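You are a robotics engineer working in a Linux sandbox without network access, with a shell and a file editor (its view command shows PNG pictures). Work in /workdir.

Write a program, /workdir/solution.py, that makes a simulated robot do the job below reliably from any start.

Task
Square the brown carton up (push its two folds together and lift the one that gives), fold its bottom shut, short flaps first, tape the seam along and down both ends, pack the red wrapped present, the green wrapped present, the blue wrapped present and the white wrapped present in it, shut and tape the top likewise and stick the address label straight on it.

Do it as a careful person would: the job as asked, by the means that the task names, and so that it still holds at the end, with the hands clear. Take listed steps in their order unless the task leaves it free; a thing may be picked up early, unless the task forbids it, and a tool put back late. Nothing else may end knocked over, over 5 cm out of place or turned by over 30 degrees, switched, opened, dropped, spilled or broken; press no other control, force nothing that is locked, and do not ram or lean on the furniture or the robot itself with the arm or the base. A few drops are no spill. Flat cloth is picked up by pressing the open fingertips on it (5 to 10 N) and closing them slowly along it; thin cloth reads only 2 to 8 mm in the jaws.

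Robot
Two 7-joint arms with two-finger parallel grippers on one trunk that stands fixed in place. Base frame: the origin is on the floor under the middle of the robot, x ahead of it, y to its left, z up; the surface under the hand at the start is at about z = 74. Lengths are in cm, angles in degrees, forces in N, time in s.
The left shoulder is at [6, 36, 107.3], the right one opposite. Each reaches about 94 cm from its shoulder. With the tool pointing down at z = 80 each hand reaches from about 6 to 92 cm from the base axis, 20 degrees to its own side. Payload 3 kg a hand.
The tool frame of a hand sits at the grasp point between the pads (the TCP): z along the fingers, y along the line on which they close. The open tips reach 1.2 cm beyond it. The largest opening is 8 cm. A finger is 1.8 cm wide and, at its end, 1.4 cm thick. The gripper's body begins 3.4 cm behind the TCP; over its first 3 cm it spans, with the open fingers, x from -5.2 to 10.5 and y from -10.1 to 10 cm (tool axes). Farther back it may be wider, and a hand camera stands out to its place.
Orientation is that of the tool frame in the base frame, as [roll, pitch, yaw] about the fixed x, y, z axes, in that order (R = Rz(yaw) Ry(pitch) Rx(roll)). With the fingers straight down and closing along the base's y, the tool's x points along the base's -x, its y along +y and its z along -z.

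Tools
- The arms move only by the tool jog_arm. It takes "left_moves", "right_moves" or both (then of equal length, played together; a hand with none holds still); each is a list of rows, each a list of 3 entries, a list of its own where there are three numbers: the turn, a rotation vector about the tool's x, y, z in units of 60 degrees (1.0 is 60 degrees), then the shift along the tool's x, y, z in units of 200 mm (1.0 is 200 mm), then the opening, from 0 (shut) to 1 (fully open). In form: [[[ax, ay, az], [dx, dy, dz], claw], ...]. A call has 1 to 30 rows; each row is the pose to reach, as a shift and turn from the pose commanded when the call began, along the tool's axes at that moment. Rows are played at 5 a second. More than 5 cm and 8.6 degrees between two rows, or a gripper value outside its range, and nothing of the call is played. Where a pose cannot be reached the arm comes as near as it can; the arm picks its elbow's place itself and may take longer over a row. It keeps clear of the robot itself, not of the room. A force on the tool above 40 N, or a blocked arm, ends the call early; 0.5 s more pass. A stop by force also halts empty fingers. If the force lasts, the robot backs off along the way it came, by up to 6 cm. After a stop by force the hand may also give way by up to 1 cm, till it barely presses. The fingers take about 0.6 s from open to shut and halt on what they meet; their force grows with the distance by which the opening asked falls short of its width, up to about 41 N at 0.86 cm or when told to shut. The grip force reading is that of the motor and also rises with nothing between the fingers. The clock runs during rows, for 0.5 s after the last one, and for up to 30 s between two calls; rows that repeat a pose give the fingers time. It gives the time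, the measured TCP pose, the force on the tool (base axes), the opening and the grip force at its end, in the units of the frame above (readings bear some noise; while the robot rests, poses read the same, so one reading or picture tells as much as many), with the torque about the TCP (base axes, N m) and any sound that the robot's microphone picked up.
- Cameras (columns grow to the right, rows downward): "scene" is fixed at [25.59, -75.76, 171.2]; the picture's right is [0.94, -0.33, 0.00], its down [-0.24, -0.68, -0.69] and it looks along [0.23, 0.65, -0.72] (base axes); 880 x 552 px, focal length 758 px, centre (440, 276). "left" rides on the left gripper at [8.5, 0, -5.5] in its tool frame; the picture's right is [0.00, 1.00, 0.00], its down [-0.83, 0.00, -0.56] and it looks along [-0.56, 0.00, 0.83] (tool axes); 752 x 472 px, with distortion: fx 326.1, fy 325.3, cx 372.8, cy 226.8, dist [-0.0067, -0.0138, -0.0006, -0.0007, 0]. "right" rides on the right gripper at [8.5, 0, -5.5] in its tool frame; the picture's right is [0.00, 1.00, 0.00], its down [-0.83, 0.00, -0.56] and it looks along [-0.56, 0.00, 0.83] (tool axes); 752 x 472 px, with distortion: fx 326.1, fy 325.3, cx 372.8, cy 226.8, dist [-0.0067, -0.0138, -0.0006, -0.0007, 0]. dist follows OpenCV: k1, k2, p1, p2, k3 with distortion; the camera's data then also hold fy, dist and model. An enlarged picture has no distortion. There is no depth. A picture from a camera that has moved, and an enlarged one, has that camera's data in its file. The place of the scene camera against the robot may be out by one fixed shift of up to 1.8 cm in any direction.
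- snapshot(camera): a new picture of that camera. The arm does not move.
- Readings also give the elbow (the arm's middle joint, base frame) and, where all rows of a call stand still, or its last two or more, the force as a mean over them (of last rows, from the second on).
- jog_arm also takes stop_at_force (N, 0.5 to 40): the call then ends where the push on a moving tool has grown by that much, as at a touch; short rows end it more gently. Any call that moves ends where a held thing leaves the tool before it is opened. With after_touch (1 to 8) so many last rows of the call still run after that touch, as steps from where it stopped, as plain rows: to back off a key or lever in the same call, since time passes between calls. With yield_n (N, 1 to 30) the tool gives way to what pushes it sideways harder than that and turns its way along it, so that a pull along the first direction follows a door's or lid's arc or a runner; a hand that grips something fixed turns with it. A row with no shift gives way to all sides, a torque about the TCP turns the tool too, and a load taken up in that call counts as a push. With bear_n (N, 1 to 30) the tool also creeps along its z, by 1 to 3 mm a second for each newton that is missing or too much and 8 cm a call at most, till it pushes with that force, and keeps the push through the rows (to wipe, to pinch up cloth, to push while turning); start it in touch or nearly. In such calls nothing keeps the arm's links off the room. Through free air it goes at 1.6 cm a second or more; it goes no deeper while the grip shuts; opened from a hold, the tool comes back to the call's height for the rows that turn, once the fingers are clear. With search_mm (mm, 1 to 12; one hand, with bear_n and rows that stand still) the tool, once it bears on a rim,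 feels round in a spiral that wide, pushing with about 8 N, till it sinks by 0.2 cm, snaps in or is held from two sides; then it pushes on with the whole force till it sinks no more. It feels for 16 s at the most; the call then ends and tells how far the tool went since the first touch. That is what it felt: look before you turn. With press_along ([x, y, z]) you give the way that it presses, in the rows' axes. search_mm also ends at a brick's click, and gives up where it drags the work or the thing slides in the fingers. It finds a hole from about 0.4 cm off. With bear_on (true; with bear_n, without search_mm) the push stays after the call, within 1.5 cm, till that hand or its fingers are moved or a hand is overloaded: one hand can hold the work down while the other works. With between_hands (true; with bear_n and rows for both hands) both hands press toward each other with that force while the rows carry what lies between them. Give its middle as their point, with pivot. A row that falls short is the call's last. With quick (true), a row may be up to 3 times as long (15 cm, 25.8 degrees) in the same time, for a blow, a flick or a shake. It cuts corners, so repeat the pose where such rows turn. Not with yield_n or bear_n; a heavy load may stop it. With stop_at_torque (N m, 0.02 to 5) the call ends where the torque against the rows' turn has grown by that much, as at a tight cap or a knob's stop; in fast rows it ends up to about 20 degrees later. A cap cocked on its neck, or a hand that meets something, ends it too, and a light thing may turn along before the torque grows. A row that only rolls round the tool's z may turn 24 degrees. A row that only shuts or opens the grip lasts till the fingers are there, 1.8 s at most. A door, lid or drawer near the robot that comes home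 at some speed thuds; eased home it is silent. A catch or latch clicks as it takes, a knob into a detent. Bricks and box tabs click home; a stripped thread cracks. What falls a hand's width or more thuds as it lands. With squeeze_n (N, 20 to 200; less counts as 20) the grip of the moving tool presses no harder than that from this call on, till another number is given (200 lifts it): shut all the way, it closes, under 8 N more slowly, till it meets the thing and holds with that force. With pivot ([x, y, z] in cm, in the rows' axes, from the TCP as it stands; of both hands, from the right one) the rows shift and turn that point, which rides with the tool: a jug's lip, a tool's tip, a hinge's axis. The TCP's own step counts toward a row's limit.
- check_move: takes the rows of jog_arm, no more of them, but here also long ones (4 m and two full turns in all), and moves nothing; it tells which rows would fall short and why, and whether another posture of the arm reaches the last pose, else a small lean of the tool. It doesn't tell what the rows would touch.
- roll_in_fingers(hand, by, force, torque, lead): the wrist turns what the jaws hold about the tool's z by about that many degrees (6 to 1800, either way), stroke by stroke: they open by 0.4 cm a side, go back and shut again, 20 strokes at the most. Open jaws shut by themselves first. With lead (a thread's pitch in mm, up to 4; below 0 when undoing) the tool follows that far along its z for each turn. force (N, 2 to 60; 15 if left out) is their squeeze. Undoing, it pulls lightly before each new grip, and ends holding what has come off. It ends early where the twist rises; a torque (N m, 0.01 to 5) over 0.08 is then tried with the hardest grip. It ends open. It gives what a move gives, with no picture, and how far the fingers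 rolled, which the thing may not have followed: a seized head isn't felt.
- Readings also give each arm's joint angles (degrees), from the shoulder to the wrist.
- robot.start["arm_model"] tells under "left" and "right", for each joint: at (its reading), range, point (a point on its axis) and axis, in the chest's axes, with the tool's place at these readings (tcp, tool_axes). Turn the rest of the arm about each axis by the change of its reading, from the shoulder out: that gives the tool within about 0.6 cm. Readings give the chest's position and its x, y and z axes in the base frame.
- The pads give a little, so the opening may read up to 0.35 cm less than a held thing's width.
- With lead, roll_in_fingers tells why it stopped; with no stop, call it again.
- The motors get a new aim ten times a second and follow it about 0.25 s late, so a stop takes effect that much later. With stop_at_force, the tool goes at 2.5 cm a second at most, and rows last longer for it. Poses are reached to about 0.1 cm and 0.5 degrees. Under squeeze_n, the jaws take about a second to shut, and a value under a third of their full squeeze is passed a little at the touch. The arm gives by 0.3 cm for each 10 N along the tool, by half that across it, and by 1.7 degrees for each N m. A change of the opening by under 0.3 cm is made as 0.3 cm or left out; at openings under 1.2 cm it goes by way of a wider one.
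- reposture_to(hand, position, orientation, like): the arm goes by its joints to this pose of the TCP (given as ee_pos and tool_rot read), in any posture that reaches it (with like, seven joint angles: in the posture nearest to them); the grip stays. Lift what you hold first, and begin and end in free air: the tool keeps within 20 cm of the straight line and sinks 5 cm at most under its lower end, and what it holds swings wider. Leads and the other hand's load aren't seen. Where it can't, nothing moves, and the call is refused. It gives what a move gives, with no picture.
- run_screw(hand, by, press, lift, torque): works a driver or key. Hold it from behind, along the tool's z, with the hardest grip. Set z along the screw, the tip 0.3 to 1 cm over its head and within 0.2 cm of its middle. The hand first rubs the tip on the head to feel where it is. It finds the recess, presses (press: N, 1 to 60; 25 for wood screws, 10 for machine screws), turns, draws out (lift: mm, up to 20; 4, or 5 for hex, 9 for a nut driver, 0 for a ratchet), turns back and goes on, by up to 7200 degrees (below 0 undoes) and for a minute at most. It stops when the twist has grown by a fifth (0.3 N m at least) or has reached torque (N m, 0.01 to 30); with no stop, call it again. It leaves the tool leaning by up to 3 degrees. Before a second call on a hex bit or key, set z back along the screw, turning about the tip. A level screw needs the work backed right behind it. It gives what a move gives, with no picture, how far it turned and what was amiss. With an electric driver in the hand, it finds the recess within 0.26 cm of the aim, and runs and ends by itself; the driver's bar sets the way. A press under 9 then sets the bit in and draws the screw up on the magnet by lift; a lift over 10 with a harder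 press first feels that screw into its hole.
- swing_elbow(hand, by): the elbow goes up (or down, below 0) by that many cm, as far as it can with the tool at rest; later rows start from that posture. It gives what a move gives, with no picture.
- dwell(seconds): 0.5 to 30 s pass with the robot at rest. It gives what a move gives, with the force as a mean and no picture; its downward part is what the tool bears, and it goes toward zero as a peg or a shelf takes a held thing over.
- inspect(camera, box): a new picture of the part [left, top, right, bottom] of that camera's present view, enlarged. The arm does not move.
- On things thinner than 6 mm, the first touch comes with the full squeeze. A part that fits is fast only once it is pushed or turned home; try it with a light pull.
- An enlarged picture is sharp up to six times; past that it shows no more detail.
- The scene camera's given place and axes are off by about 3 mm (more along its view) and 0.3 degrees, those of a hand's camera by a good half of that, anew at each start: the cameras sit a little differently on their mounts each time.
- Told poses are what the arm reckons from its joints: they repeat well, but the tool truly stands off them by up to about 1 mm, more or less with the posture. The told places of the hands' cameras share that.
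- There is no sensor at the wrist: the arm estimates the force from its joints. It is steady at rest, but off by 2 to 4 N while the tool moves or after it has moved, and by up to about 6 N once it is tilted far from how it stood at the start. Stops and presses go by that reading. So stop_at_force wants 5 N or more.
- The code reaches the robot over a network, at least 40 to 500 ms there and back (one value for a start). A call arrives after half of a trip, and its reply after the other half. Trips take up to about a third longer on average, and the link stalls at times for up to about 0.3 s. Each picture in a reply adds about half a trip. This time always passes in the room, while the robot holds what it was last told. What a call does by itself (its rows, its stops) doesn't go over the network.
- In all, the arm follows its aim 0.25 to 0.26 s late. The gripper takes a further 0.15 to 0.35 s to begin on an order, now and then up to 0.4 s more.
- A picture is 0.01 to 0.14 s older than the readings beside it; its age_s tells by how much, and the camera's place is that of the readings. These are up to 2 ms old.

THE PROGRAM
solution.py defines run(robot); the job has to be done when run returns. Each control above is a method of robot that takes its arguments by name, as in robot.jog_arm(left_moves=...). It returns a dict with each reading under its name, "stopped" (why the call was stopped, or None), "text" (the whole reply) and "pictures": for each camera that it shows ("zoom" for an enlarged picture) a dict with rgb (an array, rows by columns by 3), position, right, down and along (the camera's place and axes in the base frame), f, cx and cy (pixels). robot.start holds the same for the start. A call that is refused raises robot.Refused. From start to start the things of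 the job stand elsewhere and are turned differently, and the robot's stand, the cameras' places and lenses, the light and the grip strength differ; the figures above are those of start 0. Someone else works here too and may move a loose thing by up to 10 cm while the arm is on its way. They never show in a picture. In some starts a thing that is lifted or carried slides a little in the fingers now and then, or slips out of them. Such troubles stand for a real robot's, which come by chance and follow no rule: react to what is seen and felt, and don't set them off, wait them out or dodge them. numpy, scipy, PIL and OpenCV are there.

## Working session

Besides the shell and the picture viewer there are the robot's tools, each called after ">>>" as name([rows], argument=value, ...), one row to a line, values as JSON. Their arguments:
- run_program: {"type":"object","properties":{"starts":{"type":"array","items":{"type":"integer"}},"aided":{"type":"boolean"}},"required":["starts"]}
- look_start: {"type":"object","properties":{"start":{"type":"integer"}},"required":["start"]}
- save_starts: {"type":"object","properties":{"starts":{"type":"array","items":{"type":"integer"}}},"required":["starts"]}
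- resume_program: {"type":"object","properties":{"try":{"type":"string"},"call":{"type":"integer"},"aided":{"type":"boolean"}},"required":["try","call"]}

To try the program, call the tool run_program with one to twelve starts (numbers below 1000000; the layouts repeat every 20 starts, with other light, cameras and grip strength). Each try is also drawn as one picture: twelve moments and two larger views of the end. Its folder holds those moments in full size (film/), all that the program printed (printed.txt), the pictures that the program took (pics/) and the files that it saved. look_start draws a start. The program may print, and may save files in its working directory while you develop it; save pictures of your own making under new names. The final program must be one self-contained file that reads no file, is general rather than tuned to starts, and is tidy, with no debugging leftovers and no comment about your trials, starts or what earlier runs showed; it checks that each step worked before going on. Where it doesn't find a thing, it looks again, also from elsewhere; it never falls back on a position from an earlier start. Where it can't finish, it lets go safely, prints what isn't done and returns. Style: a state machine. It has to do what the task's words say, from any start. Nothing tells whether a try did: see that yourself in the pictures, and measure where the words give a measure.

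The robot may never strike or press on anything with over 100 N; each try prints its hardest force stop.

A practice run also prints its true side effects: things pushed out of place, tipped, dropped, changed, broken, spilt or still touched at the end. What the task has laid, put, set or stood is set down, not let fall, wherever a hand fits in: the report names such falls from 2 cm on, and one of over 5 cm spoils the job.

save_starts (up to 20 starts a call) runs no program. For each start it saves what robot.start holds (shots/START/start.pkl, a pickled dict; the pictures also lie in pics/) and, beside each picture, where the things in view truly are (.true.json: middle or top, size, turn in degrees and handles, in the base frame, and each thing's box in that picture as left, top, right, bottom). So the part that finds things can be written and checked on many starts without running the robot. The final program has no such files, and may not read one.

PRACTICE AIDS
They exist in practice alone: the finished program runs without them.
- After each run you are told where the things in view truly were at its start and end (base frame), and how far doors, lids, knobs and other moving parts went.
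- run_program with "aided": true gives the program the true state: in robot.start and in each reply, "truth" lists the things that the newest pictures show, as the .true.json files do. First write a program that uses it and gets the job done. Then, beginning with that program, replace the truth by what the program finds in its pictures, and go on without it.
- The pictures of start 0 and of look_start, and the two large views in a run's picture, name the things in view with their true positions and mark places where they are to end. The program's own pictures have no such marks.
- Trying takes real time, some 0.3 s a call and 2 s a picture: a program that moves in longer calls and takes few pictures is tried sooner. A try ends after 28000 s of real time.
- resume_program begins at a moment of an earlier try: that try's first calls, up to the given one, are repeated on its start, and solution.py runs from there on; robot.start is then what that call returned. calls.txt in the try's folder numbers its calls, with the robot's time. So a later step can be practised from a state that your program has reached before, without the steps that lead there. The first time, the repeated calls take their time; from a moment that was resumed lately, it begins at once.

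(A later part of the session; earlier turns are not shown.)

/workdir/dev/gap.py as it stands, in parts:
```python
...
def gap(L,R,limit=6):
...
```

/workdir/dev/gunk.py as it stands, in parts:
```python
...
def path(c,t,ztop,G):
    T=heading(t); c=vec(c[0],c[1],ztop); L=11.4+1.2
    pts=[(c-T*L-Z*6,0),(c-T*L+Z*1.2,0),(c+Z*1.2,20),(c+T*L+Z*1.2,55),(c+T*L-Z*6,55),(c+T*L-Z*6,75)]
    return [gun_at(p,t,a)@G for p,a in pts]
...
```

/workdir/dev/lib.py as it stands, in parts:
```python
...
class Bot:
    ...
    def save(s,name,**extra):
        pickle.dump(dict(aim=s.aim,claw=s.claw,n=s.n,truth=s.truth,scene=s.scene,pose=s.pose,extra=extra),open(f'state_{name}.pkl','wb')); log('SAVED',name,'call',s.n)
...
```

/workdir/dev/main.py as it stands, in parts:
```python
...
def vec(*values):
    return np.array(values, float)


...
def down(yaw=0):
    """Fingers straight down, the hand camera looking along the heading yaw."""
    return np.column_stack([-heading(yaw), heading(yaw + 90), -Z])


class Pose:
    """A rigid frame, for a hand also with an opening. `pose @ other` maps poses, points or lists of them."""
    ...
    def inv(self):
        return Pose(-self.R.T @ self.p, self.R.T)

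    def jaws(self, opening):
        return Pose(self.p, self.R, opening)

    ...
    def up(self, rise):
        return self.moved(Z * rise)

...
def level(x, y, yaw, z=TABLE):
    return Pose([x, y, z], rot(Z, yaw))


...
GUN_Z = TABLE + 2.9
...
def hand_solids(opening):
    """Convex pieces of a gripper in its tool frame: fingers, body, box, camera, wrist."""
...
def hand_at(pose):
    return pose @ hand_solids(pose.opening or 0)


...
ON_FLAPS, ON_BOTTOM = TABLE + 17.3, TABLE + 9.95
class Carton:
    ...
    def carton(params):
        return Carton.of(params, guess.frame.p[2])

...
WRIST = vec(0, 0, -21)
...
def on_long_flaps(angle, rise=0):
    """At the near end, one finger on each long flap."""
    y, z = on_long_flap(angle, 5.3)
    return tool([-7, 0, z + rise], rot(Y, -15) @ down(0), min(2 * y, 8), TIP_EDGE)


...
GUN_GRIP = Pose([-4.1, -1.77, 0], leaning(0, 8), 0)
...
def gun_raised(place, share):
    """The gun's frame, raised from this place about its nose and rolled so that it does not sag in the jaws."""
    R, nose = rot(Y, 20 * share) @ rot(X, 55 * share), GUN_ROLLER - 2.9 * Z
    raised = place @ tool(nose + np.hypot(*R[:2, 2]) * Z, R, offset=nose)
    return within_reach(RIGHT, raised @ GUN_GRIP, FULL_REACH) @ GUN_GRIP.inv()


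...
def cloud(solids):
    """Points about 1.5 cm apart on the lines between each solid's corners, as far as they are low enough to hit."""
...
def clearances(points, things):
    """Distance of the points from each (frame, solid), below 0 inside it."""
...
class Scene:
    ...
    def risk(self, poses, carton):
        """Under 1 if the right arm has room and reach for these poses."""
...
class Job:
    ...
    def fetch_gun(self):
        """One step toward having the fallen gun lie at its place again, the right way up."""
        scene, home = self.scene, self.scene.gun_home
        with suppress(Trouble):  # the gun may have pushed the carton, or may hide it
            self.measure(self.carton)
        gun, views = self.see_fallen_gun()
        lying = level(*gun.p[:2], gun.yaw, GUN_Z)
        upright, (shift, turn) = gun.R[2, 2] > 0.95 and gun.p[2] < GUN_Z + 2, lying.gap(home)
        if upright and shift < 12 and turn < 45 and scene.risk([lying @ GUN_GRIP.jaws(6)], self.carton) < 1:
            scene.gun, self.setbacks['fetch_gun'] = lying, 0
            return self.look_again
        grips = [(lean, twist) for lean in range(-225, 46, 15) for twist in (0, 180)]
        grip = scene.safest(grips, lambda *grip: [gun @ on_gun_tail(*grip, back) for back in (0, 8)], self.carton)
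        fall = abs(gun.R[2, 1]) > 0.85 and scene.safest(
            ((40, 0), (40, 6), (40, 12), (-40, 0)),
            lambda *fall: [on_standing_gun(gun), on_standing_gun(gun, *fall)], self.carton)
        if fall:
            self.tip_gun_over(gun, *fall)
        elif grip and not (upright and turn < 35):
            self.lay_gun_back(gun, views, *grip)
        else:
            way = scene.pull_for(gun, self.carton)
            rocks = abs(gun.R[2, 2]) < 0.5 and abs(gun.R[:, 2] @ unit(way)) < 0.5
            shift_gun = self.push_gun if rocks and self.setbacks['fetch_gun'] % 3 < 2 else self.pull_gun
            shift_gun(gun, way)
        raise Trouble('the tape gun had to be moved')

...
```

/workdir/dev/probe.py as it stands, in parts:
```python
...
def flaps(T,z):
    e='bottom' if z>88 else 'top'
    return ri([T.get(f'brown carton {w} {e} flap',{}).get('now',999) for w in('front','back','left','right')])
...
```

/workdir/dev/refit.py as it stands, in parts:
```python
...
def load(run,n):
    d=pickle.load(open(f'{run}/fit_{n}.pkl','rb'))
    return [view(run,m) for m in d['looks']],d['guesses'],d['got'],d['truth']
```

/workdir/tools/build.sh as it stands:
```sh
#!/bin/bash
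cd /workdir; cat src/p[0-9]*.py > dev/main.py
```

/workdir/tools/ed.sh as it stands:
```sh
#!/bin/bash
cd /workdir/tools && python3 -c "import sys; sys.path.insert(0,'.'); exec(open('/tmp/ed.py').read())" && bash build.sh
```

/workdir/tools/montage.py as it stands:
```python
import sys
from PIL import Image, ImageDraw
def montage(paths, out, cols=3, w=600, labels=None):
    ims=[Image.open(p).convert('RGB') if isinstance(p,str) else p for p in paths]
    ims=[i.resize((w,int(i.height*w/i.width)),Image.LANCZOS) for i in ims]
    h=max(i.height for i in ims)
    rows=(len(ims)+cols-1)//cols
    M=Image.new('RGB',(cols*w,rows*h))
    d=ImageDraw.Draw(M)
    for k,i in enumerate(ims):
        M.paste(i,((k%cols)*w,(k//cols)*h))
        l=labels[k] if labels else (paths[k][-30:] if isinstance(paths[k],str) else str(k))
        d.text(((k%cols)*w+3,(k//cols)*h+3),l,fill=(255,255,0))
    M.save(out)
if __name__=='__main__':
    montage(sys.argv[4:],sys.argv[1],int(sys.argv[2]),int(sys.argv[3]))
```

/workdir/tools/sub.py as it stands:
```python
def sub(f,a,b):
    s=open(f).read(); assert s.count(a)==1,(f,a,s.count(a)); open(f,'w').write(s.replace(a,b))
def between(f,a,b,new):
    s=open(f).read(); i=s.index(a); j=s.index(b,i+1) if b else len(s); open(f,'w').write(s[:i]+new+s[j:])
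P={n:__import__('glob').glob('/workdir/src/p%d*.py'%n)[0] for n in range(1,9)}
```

View /workdir/view/m.png

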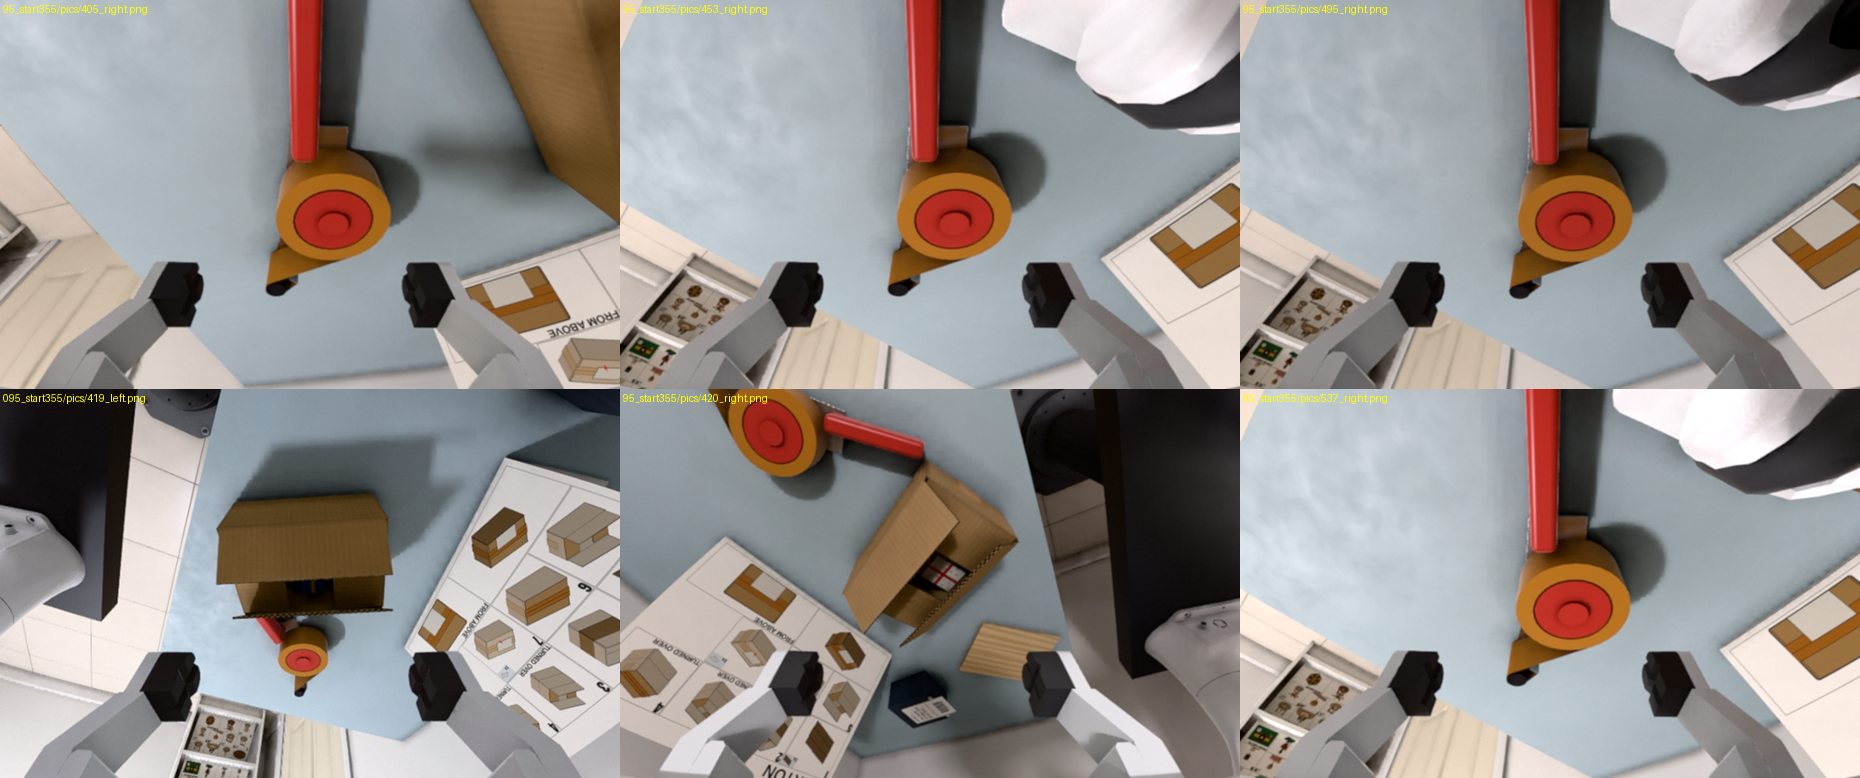

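```bash
cd /workdir && grep -n "^def hand_at" -B22 -A14 dev/main.py; grep -n "^def on_long_flaps" -A10 dev/main.py; cat src/p6*.py; cat dev/gap.py
```

```text
563-            starts = (*middle[:2], 0) + box((-0.7, 0, 0.7), (-0.7, 0, 0.7), range(0, 180, 15))
564-            for start in sorted(starts, key=match)[-3:]:
565-                place, score = climb(match, start, (0.4, 0.4, 8))
566-                tries.append((score, Present(foot(place), lying)))
567-            score, present = max(tries, key=lambda result: result[0])
568-            if score > 0.66:
569-                break
570-        if score > 0.45:
571-            return present
572-        plan = without(plan, [drum(*blob[:2], 3, (0,))])
573-    return None
574-
575-
576-def hand_solids(opening):
577-    """Convex pieces of a gripper in its tool frame: fingers, body, box, camera, wrist."""
578-    half = opening / 2
579-    finger = np.vstack([box((-0.9, 0.9), (half, half + 1.4), (1.2,)), box((-1, 1), (half, half + 2.9), (-3.4,))])
580-    camera = np.array([(x, y, z) for x, z in ((7.5, -6.1), (9.3, -4.9), (10.9, -6.9), (9, -9)) for y in (-1.6, 1.6)])
581-    return [finger, finger * (1, -1, 1), box((-1.9, 1.9), (-10.1, 10.1), (-10.5, -3.4)),
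582-            box((-5.4, -1.9), (-3, 3), (-8.3, -4.3)), camera, drum(0, 0, 4.4, (-29.5, -11))]
583-
584-
585:def hand_at(pose):
586-    return pose @ hand_solids(pose.opening or 0)
587-
588-
589-# ---------------------------------------------------------------- the carton
590-# Its frame lies in the middle of the upper short creases, x along the long walls. Flap angles count inward
591-# from upright. Side +1 is the long flap at +y, end +1 the short flap at +x.
592-
593-HALF_LENGTH, HALF_WIDTH, SKIN, FLAP = 11.2, 7.7, 0.2, 7.5
594-LONG_CREASE, LID, FLUTES_PER_CM = 0.35, 0.6, 1.3
595-ON_FLAPS, ON_BOTTOM = TABLE + 17.3, TABLE + 9.95
596-
597-
598-class Carton:
599-    """The standing carton: its frame, its shear and the angles of its upper flaps."""
866:def on_long_flaps(angle, rise=0):
867-    """At the near end, one finger on each long flap."""
868-    y, z = on_long_flap(angle, 5.3)
869-    return tool([-7, 0, z + rise], rot(Y, -15) @ down(0), min(2 * y, 8), TIP_EDGE)
870-
871-
872-def hold_beside_tape(rise):
873-    return tool([5, 4.5, LID + rise], rot(X, -25) @ down(-90), 5, TIP_EDGE)
874-
875-
876-GUN_GRIP = Pose([-4.1, -1.77, 0], leaning(0, 8), 0)


# ---------------------------------------------------------------- room to work in

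WALL = box((0, 120), (0, 50), (0, 100))
LEAFLET = box((0, 15), (-21, 21), (0, 28.2))


def cloud(solids):
    """Points about 1.5 cm apart on the lines between each solid's corners, as far as they are low enough to hit."""
    points = []
    for solid in solids:
        first, second = np.triu_indices(len(solid))
        shares = np.linspace(0, 1, 7)[:, None, None]
        points.append((solid[first] * shares + solid[second] * (1 - shares)).reshape(-1, 3))
    points = np.concatenate(points)
    rim = np.concatenate(solids)
    points = np.vstack([rim, points[np.unique(np.floor(points / 2.5), axis=0, return_index=True)[1]]])
    return points[points[:, 2] < TABLE + 30]


def clearances(points, things):
    """Distance of the points from each (frame, solid), below 0 inside it."""
    distances = []
    for frame, solid in things:
        local = frame.inv() @ points
        beyond = np.maximum(solid.min(0) - local, local - solid.max(0))
        if solid is GUN_ROLL:
            beyond = np.c_[np.hypot(*(local - solid.mean(0))[:, :2].T) - 5.4, beyond[:, 2]]
        distances.append((np.linalg.norm(np.maximum(beyond, 0), axis=1) + np.minimum(beyond.max(1), 0)).min())
    return np.array(distances)


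def room_beside(carton, grasp):
    """How far a hand that comes down to this pose stays from the carton."""
    return clearances(cloud(hand_at(grasp) + hand_at(grasp.up(4))), carton.parts()).min()


def arm_strain(pose):
    """Small while the left wrist is well within its range and away from its shoulder."""
    turn, reach = wrap(facing(pose) + 55), np.linalg.norm(pose @ WRIST - SHOULDER[LEFT])
    return (turn / 130) ** 8 + abs(turn) / 1000 + max(35 - reach, 0) / 25


class Scene:
    """Where the things around the carton are."""

    def __init__(self):
        self.edge = self.right_end = self.left_end = None
        self.leaflet = self.gun = self.gun_home = self.label = self.feeder = self.board = None
        self.presents = {}

    def small_things(self):
        things = [(self.feeder, FEEDER), (self.label, UNDER_LABEL), (self.board, BOARD)]
        things += [(self.gun, part) for part in (GUN_HANDLE, GUN_ROLL, GUN_NOSE)]
        things += [(present.frame, present_solid(present.size)) for present in self.presents.values() if present]
        return [(frame, solid) for frame, solid in things if frame is not None]

    def before_table(self):
        """Strips that cover what shows between the robot and the table."""
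        return [box((self.edge - 40, self.edge), (y, y + 10), (TABLE,)) for y in range(-80, 80, 10)]

    def obstacles(self):
        things = self.small_things() + [(level(0, self.left_end, 0), WALL)]
        if self.leaflet:
            things.append((self.leaflet @ Pose([0, 0, 0], rot(Y, LEAFLET_LEAN)), LEAFLET))
        return things

    def crowding(self, points, carton=None, room=2.5):
        things = self.obstacles() + (carton.parts() if carton else [])
        return np.sum(np.maximum(room - clearances(points, things), 0) ** 2)

    def best_place(self, poses, solids, yaws, wish, lacks=lambda frame: ()):
        """(x, y, yaw) of a level frame in which these (hand, pose) pairs and solids have room and easy reach."""
        points = cloud(solids + [solid for _, pose in poses for solid in hand_at(pose)])
        wrists = np.array([pose @ WRIST for _, pose in poses])
        shoulders = np.array([SHOULDER[hand] for hand, _ in poses])

        def comfort(p):
            frame = level(*p, 0)
            reach = np.linalg.norm(frame @ wrists - shoulders, axis=1)
            from_other = np.hypot(*(frame @ wrists - shoulders * (1, -1, 1))[:, :2].T)
            excess = vec((EASY_REACH[0] - reach.min()) / 5, 30 - reach.min(), (reach.max() - EASY_REACH[1]) / 3,
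                         26 - from_other.min(), self.edge + 15 - p[0], yaws[0] - p[2], p[2] - yaws[1], *lacks(frame))
            detour = np.sum(((p - wish) / (30, 30, 60)) ** 2)
            return -self.crowding(frame @ points) - np.sum(np.maximum(excess, 0) ** 2) - detour
        starts = [start for yaw in np.linspace(*yaws, 4) for start in sorted(
            box(self.edge + np.arange(15, 30, 4), wish[1] + np.arange(-16, 17, 4), (yaw,)), key=comfort)[-2:]]
        return max((climb(comfort, start, (2, 2, 4), 3) for start in starts), key=lambda result: result[1])[0]

    def place_for_squaring(self, flat):
        table = level(0, 0, 0)
        poses = [(hand, table @ beside_fold(sign, 1)) for hand, sign in SIGN.items()]
        poses.append((LEFT, level(-1, -5, 90, TABLE + 14) @ at_lying_flap(12, 0)))
        return level(*self.best_place(poses, [table @ FLAT], (-95, -72), vec(*flat.p[:2], -85)))

    def risk(self, poses, carton):
        """Under 1 if the right arm has room and reach for these poses."""
        solids, excess = [], []
        for pose in poses:
            wrist, hand = pose @ WRIST, hand_at(pose)
            reach, elbow = np.linalg.norm(wrist - SHOULDER[RIGHT]), (wrist + SHOULDER[RIGHT]) / 2 + 6 * Z
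            solids += hand + [np.vstack([end + 5 * CORNERS for end in (wrist, elbow)])]
            excess += [3 * (TABLE + 0.3 - np.concatenate(hand)[:, 2].min()), (33 - reach) / 2, reach - 76,
                       (abs(wrap(facing(pose) - 40)) - 130) / 5, 20 * (0.6 + pose.R[2, 2])]
        return self.crowding(cloud(solids), carton, 1.2) + np.sum(np.maximum(excess, 0) ** 2)

    def safest(self, options, poses_of, carton):
        """The option with the most upright hand among those that are safe, None if there is none."""
        options = sorted(options, key=lambda option: poses_of(*option)[0].R[2, 2])
        return next((option for option in options if self.risk(poses_of(*option), carton) < 1), None)

    def pull_for(self, gun, carton):
        """How to shift a fallen gun: out from behind the carton, or toward its place."""
        away = -carton.frame.R[:, 1]
        beside = min((np.concatenate(gun_solids(gun)) - carton.frame.p) @ away)
        if beside < 10:
            return away * (14 - beside)
        way = (self.gun_home.p - gun.p) * (1, 1, 0)
        way += away * max(18 - beside - way @ away, 0)
        return way * min(1, 15 / np.linalg.norm(way))

    def place_on_board(self, yaw, grip, size, carton):
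        """The frame with the most room for a present that the left hand holds at this pose within it."""
        def cost(place):
            solids = hand_at(place @ grip) + [place @ present_solid(size)]
            return self.crowding(cloud(solids), carton, 3) + arm_strain(place @ grip)
        return min((level(*(self.board @ point)[:2], yaw + turn, TABLE + BOARD[-1, 2])
                    for point in box((-5.5, 0, 5.5), (-4.5, 0, 4.5), (0,)) for turn in (0, -45, 45)), key=cost)

    def way_to_slide(self, flat, goal):
        """Frames of the flat carton on a way that bends round what it would meet."""
        outline = cloud([FLAT])

        def way(bend):
            return [flat.toward(goal, share).moved(vec(*bend, 0) * sin(180 * share))
                    for share in np.linspace(0, 1, 13)[1:]]
        bend, _ = climb(lambda b: -sum(self.crowding(frame @ outline) for frame in way(b)) - b @ b / 4,
                        (0, 0), (2, 2), 2)
        return way(bend)

    def place_for_taping(self, z, wish):
        """For the bottom, with the carton on its flaps, there must also be room to turn it over."""
        frame = level(0, 0, 0, z)
        guns = frame @ [gun_on_lid(*station) for station in (
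            (14, -6, 0, GUN_BESIDE_WALL), (14, -6, 0), (12.4, 2.8, 0), (-13.2, -1.8, 66), (-13.2, 1.2, 55),
            (-12, -5, 66), (-15, -5, 30), (-15, -4, 10, GUN_BESIDE_WALL))]
        poses = [(RIGHT, gun @ GUN_GRIP) for gun in guns]
        solids = [solid for gun in guns for solid in gun_solids(gun)] + [drum(0, 0, 14, (TABLE, TABLE + 8))]
        if z == ON_FLAPS:
            poses += [(hand, squeeze_wall(sign, height, turn, 1.5)) for hand, sign in SIGN.items()
                      for height, turn in ((FLIP_GRIP_Z, 0), (FLIP_END_Z, 180))]
            solids.append(box((-11, 11), (-15.5, 15.5), (TABLE + 6, TABLE + 10)))

        to_gun = unit((self.gun_home @ GUN_GRIP @ WRIST - SHOULDER[RIGHT]) * (1, 1, 0))

        def lacks(place):
            """Room for the gun's handle beside the right shoulder, and for the right arm beside the left wrist."""
            handle, wrist = place @ guns[3] @ GUN_TAIL, place @ frame @ on_long_flaps(90) @ WRIST
            return (2 * ((12.5 if z == ON_FLAPS else 9.5) - np.hypot(*(handle - SHOULDER[RIGHT])[:2])),
                    20 - np.cross(to_gun, wrist - SHOULDER[RIGHT])[2])
        return level(*self.best_place(poses, solids, (0, 21 if z == ON_FLAPS else 28), vec(*wish[:2], 15), lacks), z)
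from main import *
from scipy.optimize import nnls
NAMES='f1 f2 body box cam wrist'.split()
def dist(A,B):
    D=(A[:,None]-B[None]).reshape(-1,3)
    w,_=nnls(np.vstack([D.T,1e3*np.ones(len(D))]),vec(0,0,0,1e3),maxiter=3000); return np.linalg.norm(w@D/w.sum())
def gap(L,R,limit=6):
    best=(limit,'')
    for a,A in zip(NAMES,hand_at(L)):
        for b,B in zip(NAMES,hand_at(R)):
            ca,cb=A.mean(0),B.mean(0); u=unit(cb-ca)
            if (B@u).min()-(A@u).max()>best[0]: continue
            d=dist(A[::2] if a=='wrist' else A,B[::2] if b=='wrist' else B)
            if d<best[0]: best=(round(d,1),a+'-'+b)
    return best
import pickle
AM=pickle.load(open('/workdir/shots/0/start.pkl','rb'))['arm_model']
def joints_at(h,q):
    m=AM[h]; R=np.eye(3); p=np.zeros(3); P=[];A=[]
    for i in range(7):
        a=unit(m['axis'][i]); c=np.array(m['point'][i]); P.append(R@c+p+vec(0,0,107.28)); A.append(R@a)
        Q=rot(a,q[i]-m['at'][i]); p=p+R@(c-Q@c); R=R@Q
    return np.array(P),np.array(A),Pose(R@np.array(m['tcp'])+p+vec(0,0,107.28),R@np.array(m['tool_axes']).T,4)
def links(h,q):
    P,A,T=joints_at(h,q); z=T.R[:,2]
    return dict(upper=np.array([P[1],P[3]]),fore=np.array([P[3],P[5]-20*A[4]*np.sign(A[4]@(P[5]-P[3])),P[5]]),j6=np.array([P[5]-4*A[5],P[5]+4*A[5],T.p-21*z]),j7=np.array([T.p-26*z,T.p-14*z]),cam=hand_at(T)[4],body=hand_at(T)[2])
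RAD=dict(upper=6.5,fore=6,j6=5,j7=4.5,cam=0,body=0)
def armgap(ql,qr):
    L,R=links(LEFT,ql),links(RIGHT,qr)
    return min((round(dist(L[a],R[b])-RAD[a]-RAD[b],1),a+'-'+b) for a in L for b in R if RAD[a]+RAD[b]>0)
```

```bash
cd /workdir/dev && cat > /tmp/g.py <<'EOF'
import sys; sys.path.insert(0,'/workdir/dev')
import json
from gap import *
def hand(f):
    d=json.load(open(f)); r,dn,al=(np.array(d[k]) for k in('right','down','along'))
    C=np.column_stack([[0,1,0],[-0.83,0,-0.56],[-0.56,0,0.83]]); R=np.column_stack([r,dn,al])@np.linalg.inv(C)
    u,_,v=np.linalg.svd(R); R=u@v
    return Pose(np.array(d['position'])-R@vec(8.5,0,-5.5),R,8)
K=level(48.95,-12.45,29,ON_BOTTOM); hold=K@on_long_flaps(90,-0.4)
print('hold',hold.p,hold@WRIST)
def room(gun):
    pts=cloud([s for up in (0,5,10,15) for s in hand_at((gun@GUN_GRIP).jaws(6).up(up))])
    return clearances(pts,[(hold,s) for s in hand_solids(hold.opening)]).min()
for n in (357,405,453,495,537):
    h=hand(f'/workdir/runs/095_start355/pics/{n}_right.json'); g=h@Pose([-5,-1.8,16],down(0),8).inv()
    g=level(*g.p[:2],g.yaw,GUN_Z)
    print(n,g.p.round(1),round(g.yaw),[gap(hold,(g@GUN_GRIP).jaws(6).up(u),12) for u in (0,3,6,10,15)],'raised',gap(hold,gun_raised(g,1)@GUN_GRIP,12),'room %.1f'%room(g))
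for x,y in((50.7,-34.9),(55,-34.9),(55,-31),(50,-31),(60,-31)):
    print(x,y,[round(room(level(x,y,yaw,GUN_Z)),1) for yaw in(-45,-30,-15,0,15,30,45)])
EOF
python3 /tmp/g.py; cat /workdir/runs/095_start355/pics/453_right.json | head -40
```

```text
hold [ 43.31635615 -15.57277978  85.49204813] [ 38.56262317 -18.207817   105.77649048]
357 [ 51.2 -35.5  76.9] 3 [(np.float64(1.9), 'body-body'), (np.float64(1.7), 'body-body'), (np.float64(1.5), 'body-body'), (np.float64(1.4), 'body-body'), (np.float64(1.3), 'body-body')] raised (12, '') room 1.3
405 [ 56.2 -37.2  76.9] -14 [(np.float64(6.5), 'body-body'), (np.float64(6.1), 'body-body'), (np.float64(5.7), 'body-body'), (np.float64(5.5), 'body-body'), (np.float64(6.0), 'body-body')] raised (12, '') room 5.5
453 [ 56.2 -34.8  76.9] -41 [(np.float64(2.3), 'body-cam'), (np.float64(0.2), 'body-cam'), (np.float64(0.0), 'body-cam'), (np.float64(0.0), 'body-cam'), (np.float64(2.6), 'body-cam')] raised (np.float64(10.7), 'body-cam') room -0.0
495 [ 56.  -34.8  76.9] -41 [(np.float64(2.1), 'body-cam'), (np.float64(0.1), 'body-cam'), (np.float64(0.0), 'body-cam'), (np.float64(0.0), 'body-cam'), (np.float64(2.5), 'body-cam')] raised (np.float64(10.5), 'body-cam') room -0.2
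537 [ 56.2 -34.7  76.9] -41 [(np.float64(2.2), 'body-cam'), (np.float64(0.2), 'body-cam'), (np.float64(0.0), 'body-cam'), (np.float64(0.0), 'body-cam'), (np.float64(2.5), 'body-cam')] raised (np.float64(10.6), 'body-cam') room -0.2
50.7 -34.9 [np.float64(1.7), np.float64(1.6), np.float64(0.6), np.float64(0.5), np.float64(1.5), np.float64(2.1), np.float64(3.4)]
55 -34.9 [np.float64(-0.5), np.float64(2.0), np.float64(3.3), np.float64(2.5), np.float64(3.1), np.float64(4.2), np.float64(4.7)]
55 -31 [np.float64(-1.5), np.float64(-0.3), np.float64(1.9), np.float64(1.3), np.float64(-0.4), np.float64(0.8), np.float64(1.3)]
50 -31 [np.float64(-1.0), np.float64(0.3), np.float64(-0.4), np.float64(-1.8), np.float64(-1.3), np.float64(-1.1), np.float64(0.9)]
60 -31 [np.float64(-0.6), np.float64(-0.4), np.float64(1.9), np.float64(4.9), np.float64(3.7), np.float64(3.3), np.float64(4.4)]
{"position": [44.72, -27.35, 98.45], "right": [0.655, 0.7556, 0.0038], "down": [0.623, -0.5429, 0.5633], "along": [0.4277, -0.3666, -0.8263], "f": 326.1, "cx": 372.8, "cy": 226.8, "fy": 325.3, "dist": [-0.0067, -0.0138, -0.0006, -0.0007, 0], "model": "radial", "age_s": 0.022}
```

```bash
cd /workdir && cat dev/plain.py; grep -l "prepare" runs/*/solution.py | tail -3; ls runs/095_start354/pics | grep png | tr '\n' ' '
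```

```text
"""Views from a run without the probe: pic(run, n, hand, other=None, hidden=())."""
import sys,glob,json,pickle; sys.path.insert(0,'/workdir/dev')
from main import *
from PIL import Image
def data(run,n,hand):
    f=f'{run}/pics/{n:03d}_{hand}'; c=json.load(open(f+'.json')); c['rgb']=np.array(Image.open(f+'.png').convert('RGB')); return c
def hand_pose(c):
    R=np.column_stack([c['right'],c['down'],c['along']]); u,_,v=np.linalg.svd(R)
    return (Pose(c['position'],u@v)@CAMERA.inv()).jaws(8)
COL={}
def pic(run,n,hand,other=None,hidden=()):
    c=data(run,n,hand); v=View(c,hand_at(hand_pose(c))[:3]+(hand_at(other) if other else [])+list(hidden))
    if (run,hand) not in COL:
        f=sorted(glob.glob(f'{run}/pics/*_{hand}.json'))[1]; m=int(f.split('/')[-1][:3]); c0=data(run,m,hand)
        o=LEFT if hand==RIGHT else RIGHT; c1=data(run,m+(1 if hand==LEFT else -1),o)
        COL[run,hand]=View(c0,hand_at(hand_pose(c0))[:3]+hand_at(hand_pose(c1))).table_colour()
    v.balance(COL[run,hand]); return v
def pair(run,n,hidden=()):
    l,r=hand_pose(data(run,n,LEFT)),hand_pose(data(run,n+1,RIGHT))
    return [pic(run,n,LEFT,r,hidden),pic(run,n+1,RIGHT,l,hidden)]
def survey(run):
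    job=Job.__new__(Job); job.scene=Scene(); job.carton=None; scene=job.scene; views=pair(run,2)
    scene.edge, scene.right_end, scene.left_end = find_table(views)
    scene.leaflet = find_leaflet(views, scene.edge); scene.gun = scene.gun_home = find_gun(views)
    scene.label = scene.feeder = find_label(views); job.flat = find_flat_carton(views)
    scene.board = find_board(views, job.taken())
    scene.presents = {name: find_present(views[-2], name, scene.board, job.taken()) for name in PRESENTS}
    return job
runs/082_start311/solution.py
runs/083_start311/solution.py
000_left.png 000_right.png 000_scene.png 002_left.png 003_right.png 008_left.png 009_right.png 018_left.png 019_right.png 023_left.png 024_right.png 033_left.png 034_right.png 038_left.png 039_right.png 055_left.png 056_right.png 070_left.png 071_right.png 084_left.png 085_right.png 096_left.png 097_right.png 120_left.png 121_right.png 128_right.png 130_right.png 178_left.png 179_right.png 197_left.png 198_right.png 206_left.png 207_right.png 213_left.png 216_left.png 222_right.png 230_left.png 231_right.png 236_left.png 240_left.png 246_right.png 253_left.png 254_right.png 258_left.png 261_left.png 267_right.png 274_left.png 275_right.png 280_left.png 283_left.png 290_right.png 296_left.png 297_right.png 305_left.png 306_right.png 315_left.png 316_right.png 327_left.png 328_right.png 338_left.png 339_right.png 359_left.png 360_right.png 367_right.png 369_right.png 408_left.png 409_right.png 413_left.png 414_right.png 428_left.png 441_left.png 
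```

```bash
cd /workdir && md5sum solution.py dev/main_095.py dev/main.py && cat runs/083_start311/solution.py && cat > /tmp/ends.py <<'EOF'
import sys,glob,re
sys.path.insert(0,'/workdir/dev')
from plain import *
import subprocess
batch=sys.argv[1]; files=[]
for run in sorted(glob.glob(f'/workdir/runs/{batch}_start*')):
    L=sorted(glob.glob(run+'/pics/*_left.png')); files.append(L[-1])
print(' '.join(files))
EOF
python3 tools/montage.py view/m.png 4 470 $(python3 /tmp/ends.py 095)
```

```text
e86fbdd15418dc47a412d5b5d2bd89c7  solution.py
e86fbdd15418dc47a412d5b5d2bd89c7  dev/main_095.py
e86fbdd15418dc47a412d5b5d2bd89c7  dev/main.py
import sys,pickle; sys.path.insert(0,'/workdir/dev')
import probe
from main import *
def prepare(job):
    job.scene,job.flat,job.carton,gun=pickle.load(open('/workdir/dev/case311.pkl','rb'))
    job.place=job.carton.frame; job.gun_grip=GUN_GRIP; job.rips=2; job.done={'square the carton','fold the bottom'}
    import plain; plain.survey('/workdir/runs/081_start311'); job.arms.table_colour={h:plain.COL['/workdir/runs/081_start311',h] for h in HANDS}
def run(robot):
    probe.run(robot,stop=lambda name,job: name=='open_long_flaps',first='look_again',prepare=prepare)
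```

View /workdir/view/m.png

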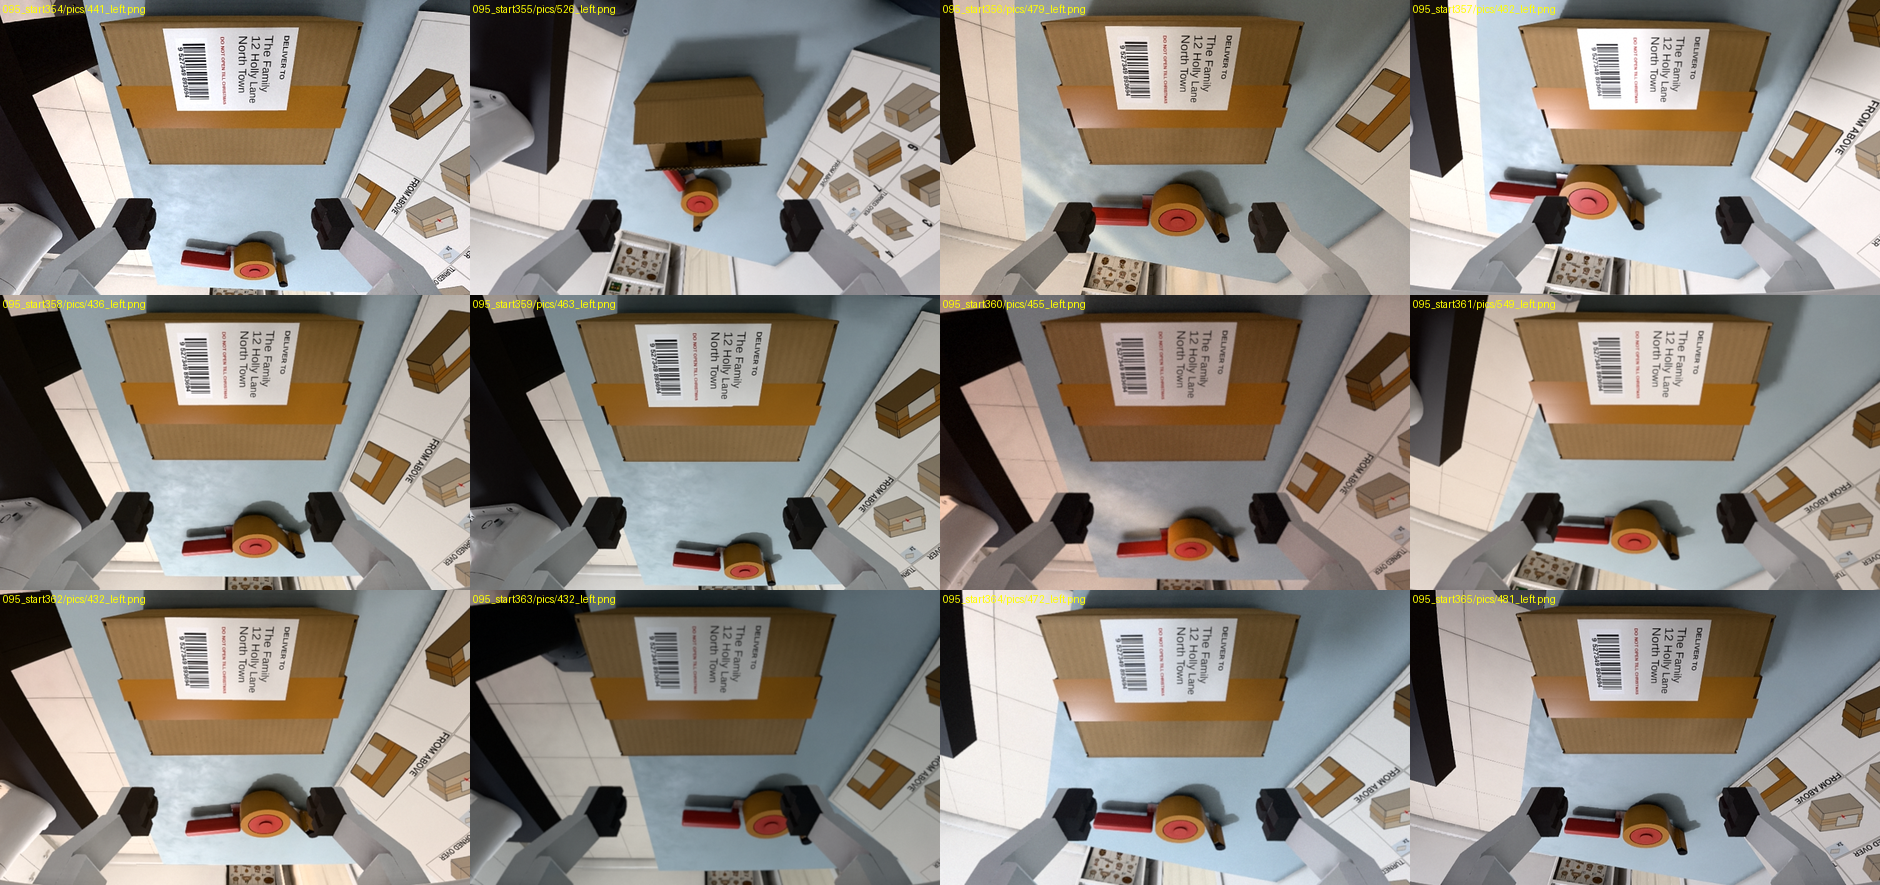

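```bash
cd /workdir && cat > /tmp/inside.py <<'EOF'
import sys,glob
from PIL import Image
batch=sys.argv[1]; out=[]
for run in sorted(glob.glob(f'/workdir/runs/{batch}_start*')):
    P=sorted((int(f.split('/')[-1][:3]),f.split('_')[-1][:-4],f) for f in glob.glob(run+'/pics/*.png') if 'scene' not in f)
    T=[];i=0
    while i<len(P):
        if P[i][1]=='left' and i+1<len(P) and P[i+1][:2]==(P[i][0]+1,'right'): T.append(('P',P[i][2])); i+=2
        else: T.append((P[i][1][0].upper(),P[i][2])); i+=1
    s=''.join(t for t,_ in T); k=s.rfind('LRP'); f=T[k+2][1]
    im=Image.open(f).crop((190,20,570,330)); g=f'/tmp/in_{run[-3:]}.png'; im.save(g); out.append(g)
print(' '.join(out))
EOF
python3 tools/montage.py view/m.png 4 450 $(python3 /tmp/inside.py 095)
cat > /tmp/ed.py <<'EOF'
from sub import *
sub(P[6], '''def arm_strain(pose):
''', '''def room_to_lift(carton, gun):
    """How far the right hand, coming down to the gun's handle, stays from the left one that holds the flaps."""
    hold, grip = carton.frame @ on_long_flaps(90), gun @ GUN_GRIP.jaws(6)
    points = cloud([solid for rise in (0, 5, 10, 15) for solid in hand_at(grip.up(rise))])
    return clearances(points, [(hold, solid) for solid in hand_solids(hold.opening)]).min()


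def arm_strain(pose):
''')
sub(P[8], '''        if upright and shift < 12 and turn < 45 and scene.risk([lying @ GUN_GRIP.jaws(6)], self.carton) < 1:
''', '''        handy = (scene.risk([lying @ GUN_GRIP.jaws(6)], self.carton) < 1
                 and room_to_lift(self.carton, lying) > min(room_to_lift(self.carton, home), 2))
        if upright and shift < 12 and turn < 45 and handy:
''')
EOF
tools/ed.sh; cat dev/simfetch.py
```

```text
"""Kinematic play-through of the gun recovery from random flat poses."""
import sys,glob,pickle,time; sys.path.insert(0,'/workdir/dev')
from main import *
import main as M
class Done(BaseException): pass
def states():
    out={}
    for f in sorted(glob.glob('/workdir/runs/0[78]*/state_*.pkl')):
        run=f.split('/')[-2]; lay=int(run.split('start')[1])%20
        if ('>tape #%s '%f.split('_')[-2]) not in open(f.rsplit('/',1)[0]+'/brief.txt').read(): continue
        d=pickle.load(open(f,'rb'))
        if d['state']=='tape' and d['job']['carton']: out[lay,d['job']['carton'].frame.p[2]>88]=d['job']
    return out
def play(jd,gun):
    job=Job.__new__(Job); job.__dict__.update(jd); job.scene=copy(job.scene); job.scene.gun=None; log=[]; st={'gun':gun}
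    job.see_fallen_gun=lambda: (st['gun'],[])
    def lay(gun,views,lean,twist):
        home=job.scene.gun_home; log.append('L'); st['gun']=level(max(home.p[0],55),home.p[1],-15 if twist else home.yaw,GUN_Z)
    job.lay_gun_back=lay
    class A:
        aim={RIGHT:Pose()} if False else {}
        def move(s,right=None,**k):
            if 'bear_n' in k:
                way=right[-1].p-right[0].p; st['gun']=st['gun'].moved(way); log.append('P%.0f'%np.linalg.norm(way))
            else: s.aim[RIGHT]=right[-1] if isinstance(right,list) else right
            return 'stop_at_force' in k and k['stop_at_force']==7
    job.arms=A()
    for i in range(9):
        try: job.fetch_gun(); return True,log
        except Trouble as e:
            if 'moved' not in str(e): return False,log+[str(e)]
        if log[-1]=='P0': return False,log
    return False,log
if __name__=='__main__':
    S=states(); print(len(S)); rng=np.random.default_rng(int(sys.argv[1])); t0=time.time(); n=bad=0; steps=[]
    while time.time()-t0<float(sys.argv[2]):
        key=list(S)[rng.integers(len(S))]; jd=S[key]; sc=jd['scene']; c=jd['carton']
        p=c.frame@vec(rng.uniform(-20,20),rng.uniform(-38,-10),0); flip=rng.random()<0.5
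        gun=level(*p[:2],rng.normal(-10,70),GUN_Z)@Pose([0,0,0],rot(X,180*flip))
        pts=cloud(gun_solids(gun)); others=copy(sc); others.gun=None
        if others.crowding(pts,c,0.1)>0 or (gun@vec(3,0,0))[0]<sc.edge+2: continue
        ok,log=play(jd,gun); n+=1; bad+=not ok; steps.append(len(log))
        if not ok: print(key,'gun',np.round(gun.p[:2]),round(gun.yaw),'flip' if flip else 'up','home',np.round(sc.gun_home.p[:2]),round(sc.gun_home.yaw),'carton',np.round(c.frame.p[:2]),'leaf',np.round(sc.leaflet.p[:2]),log,flush=True)
    print(n,bad,np.bincount(steps))
```

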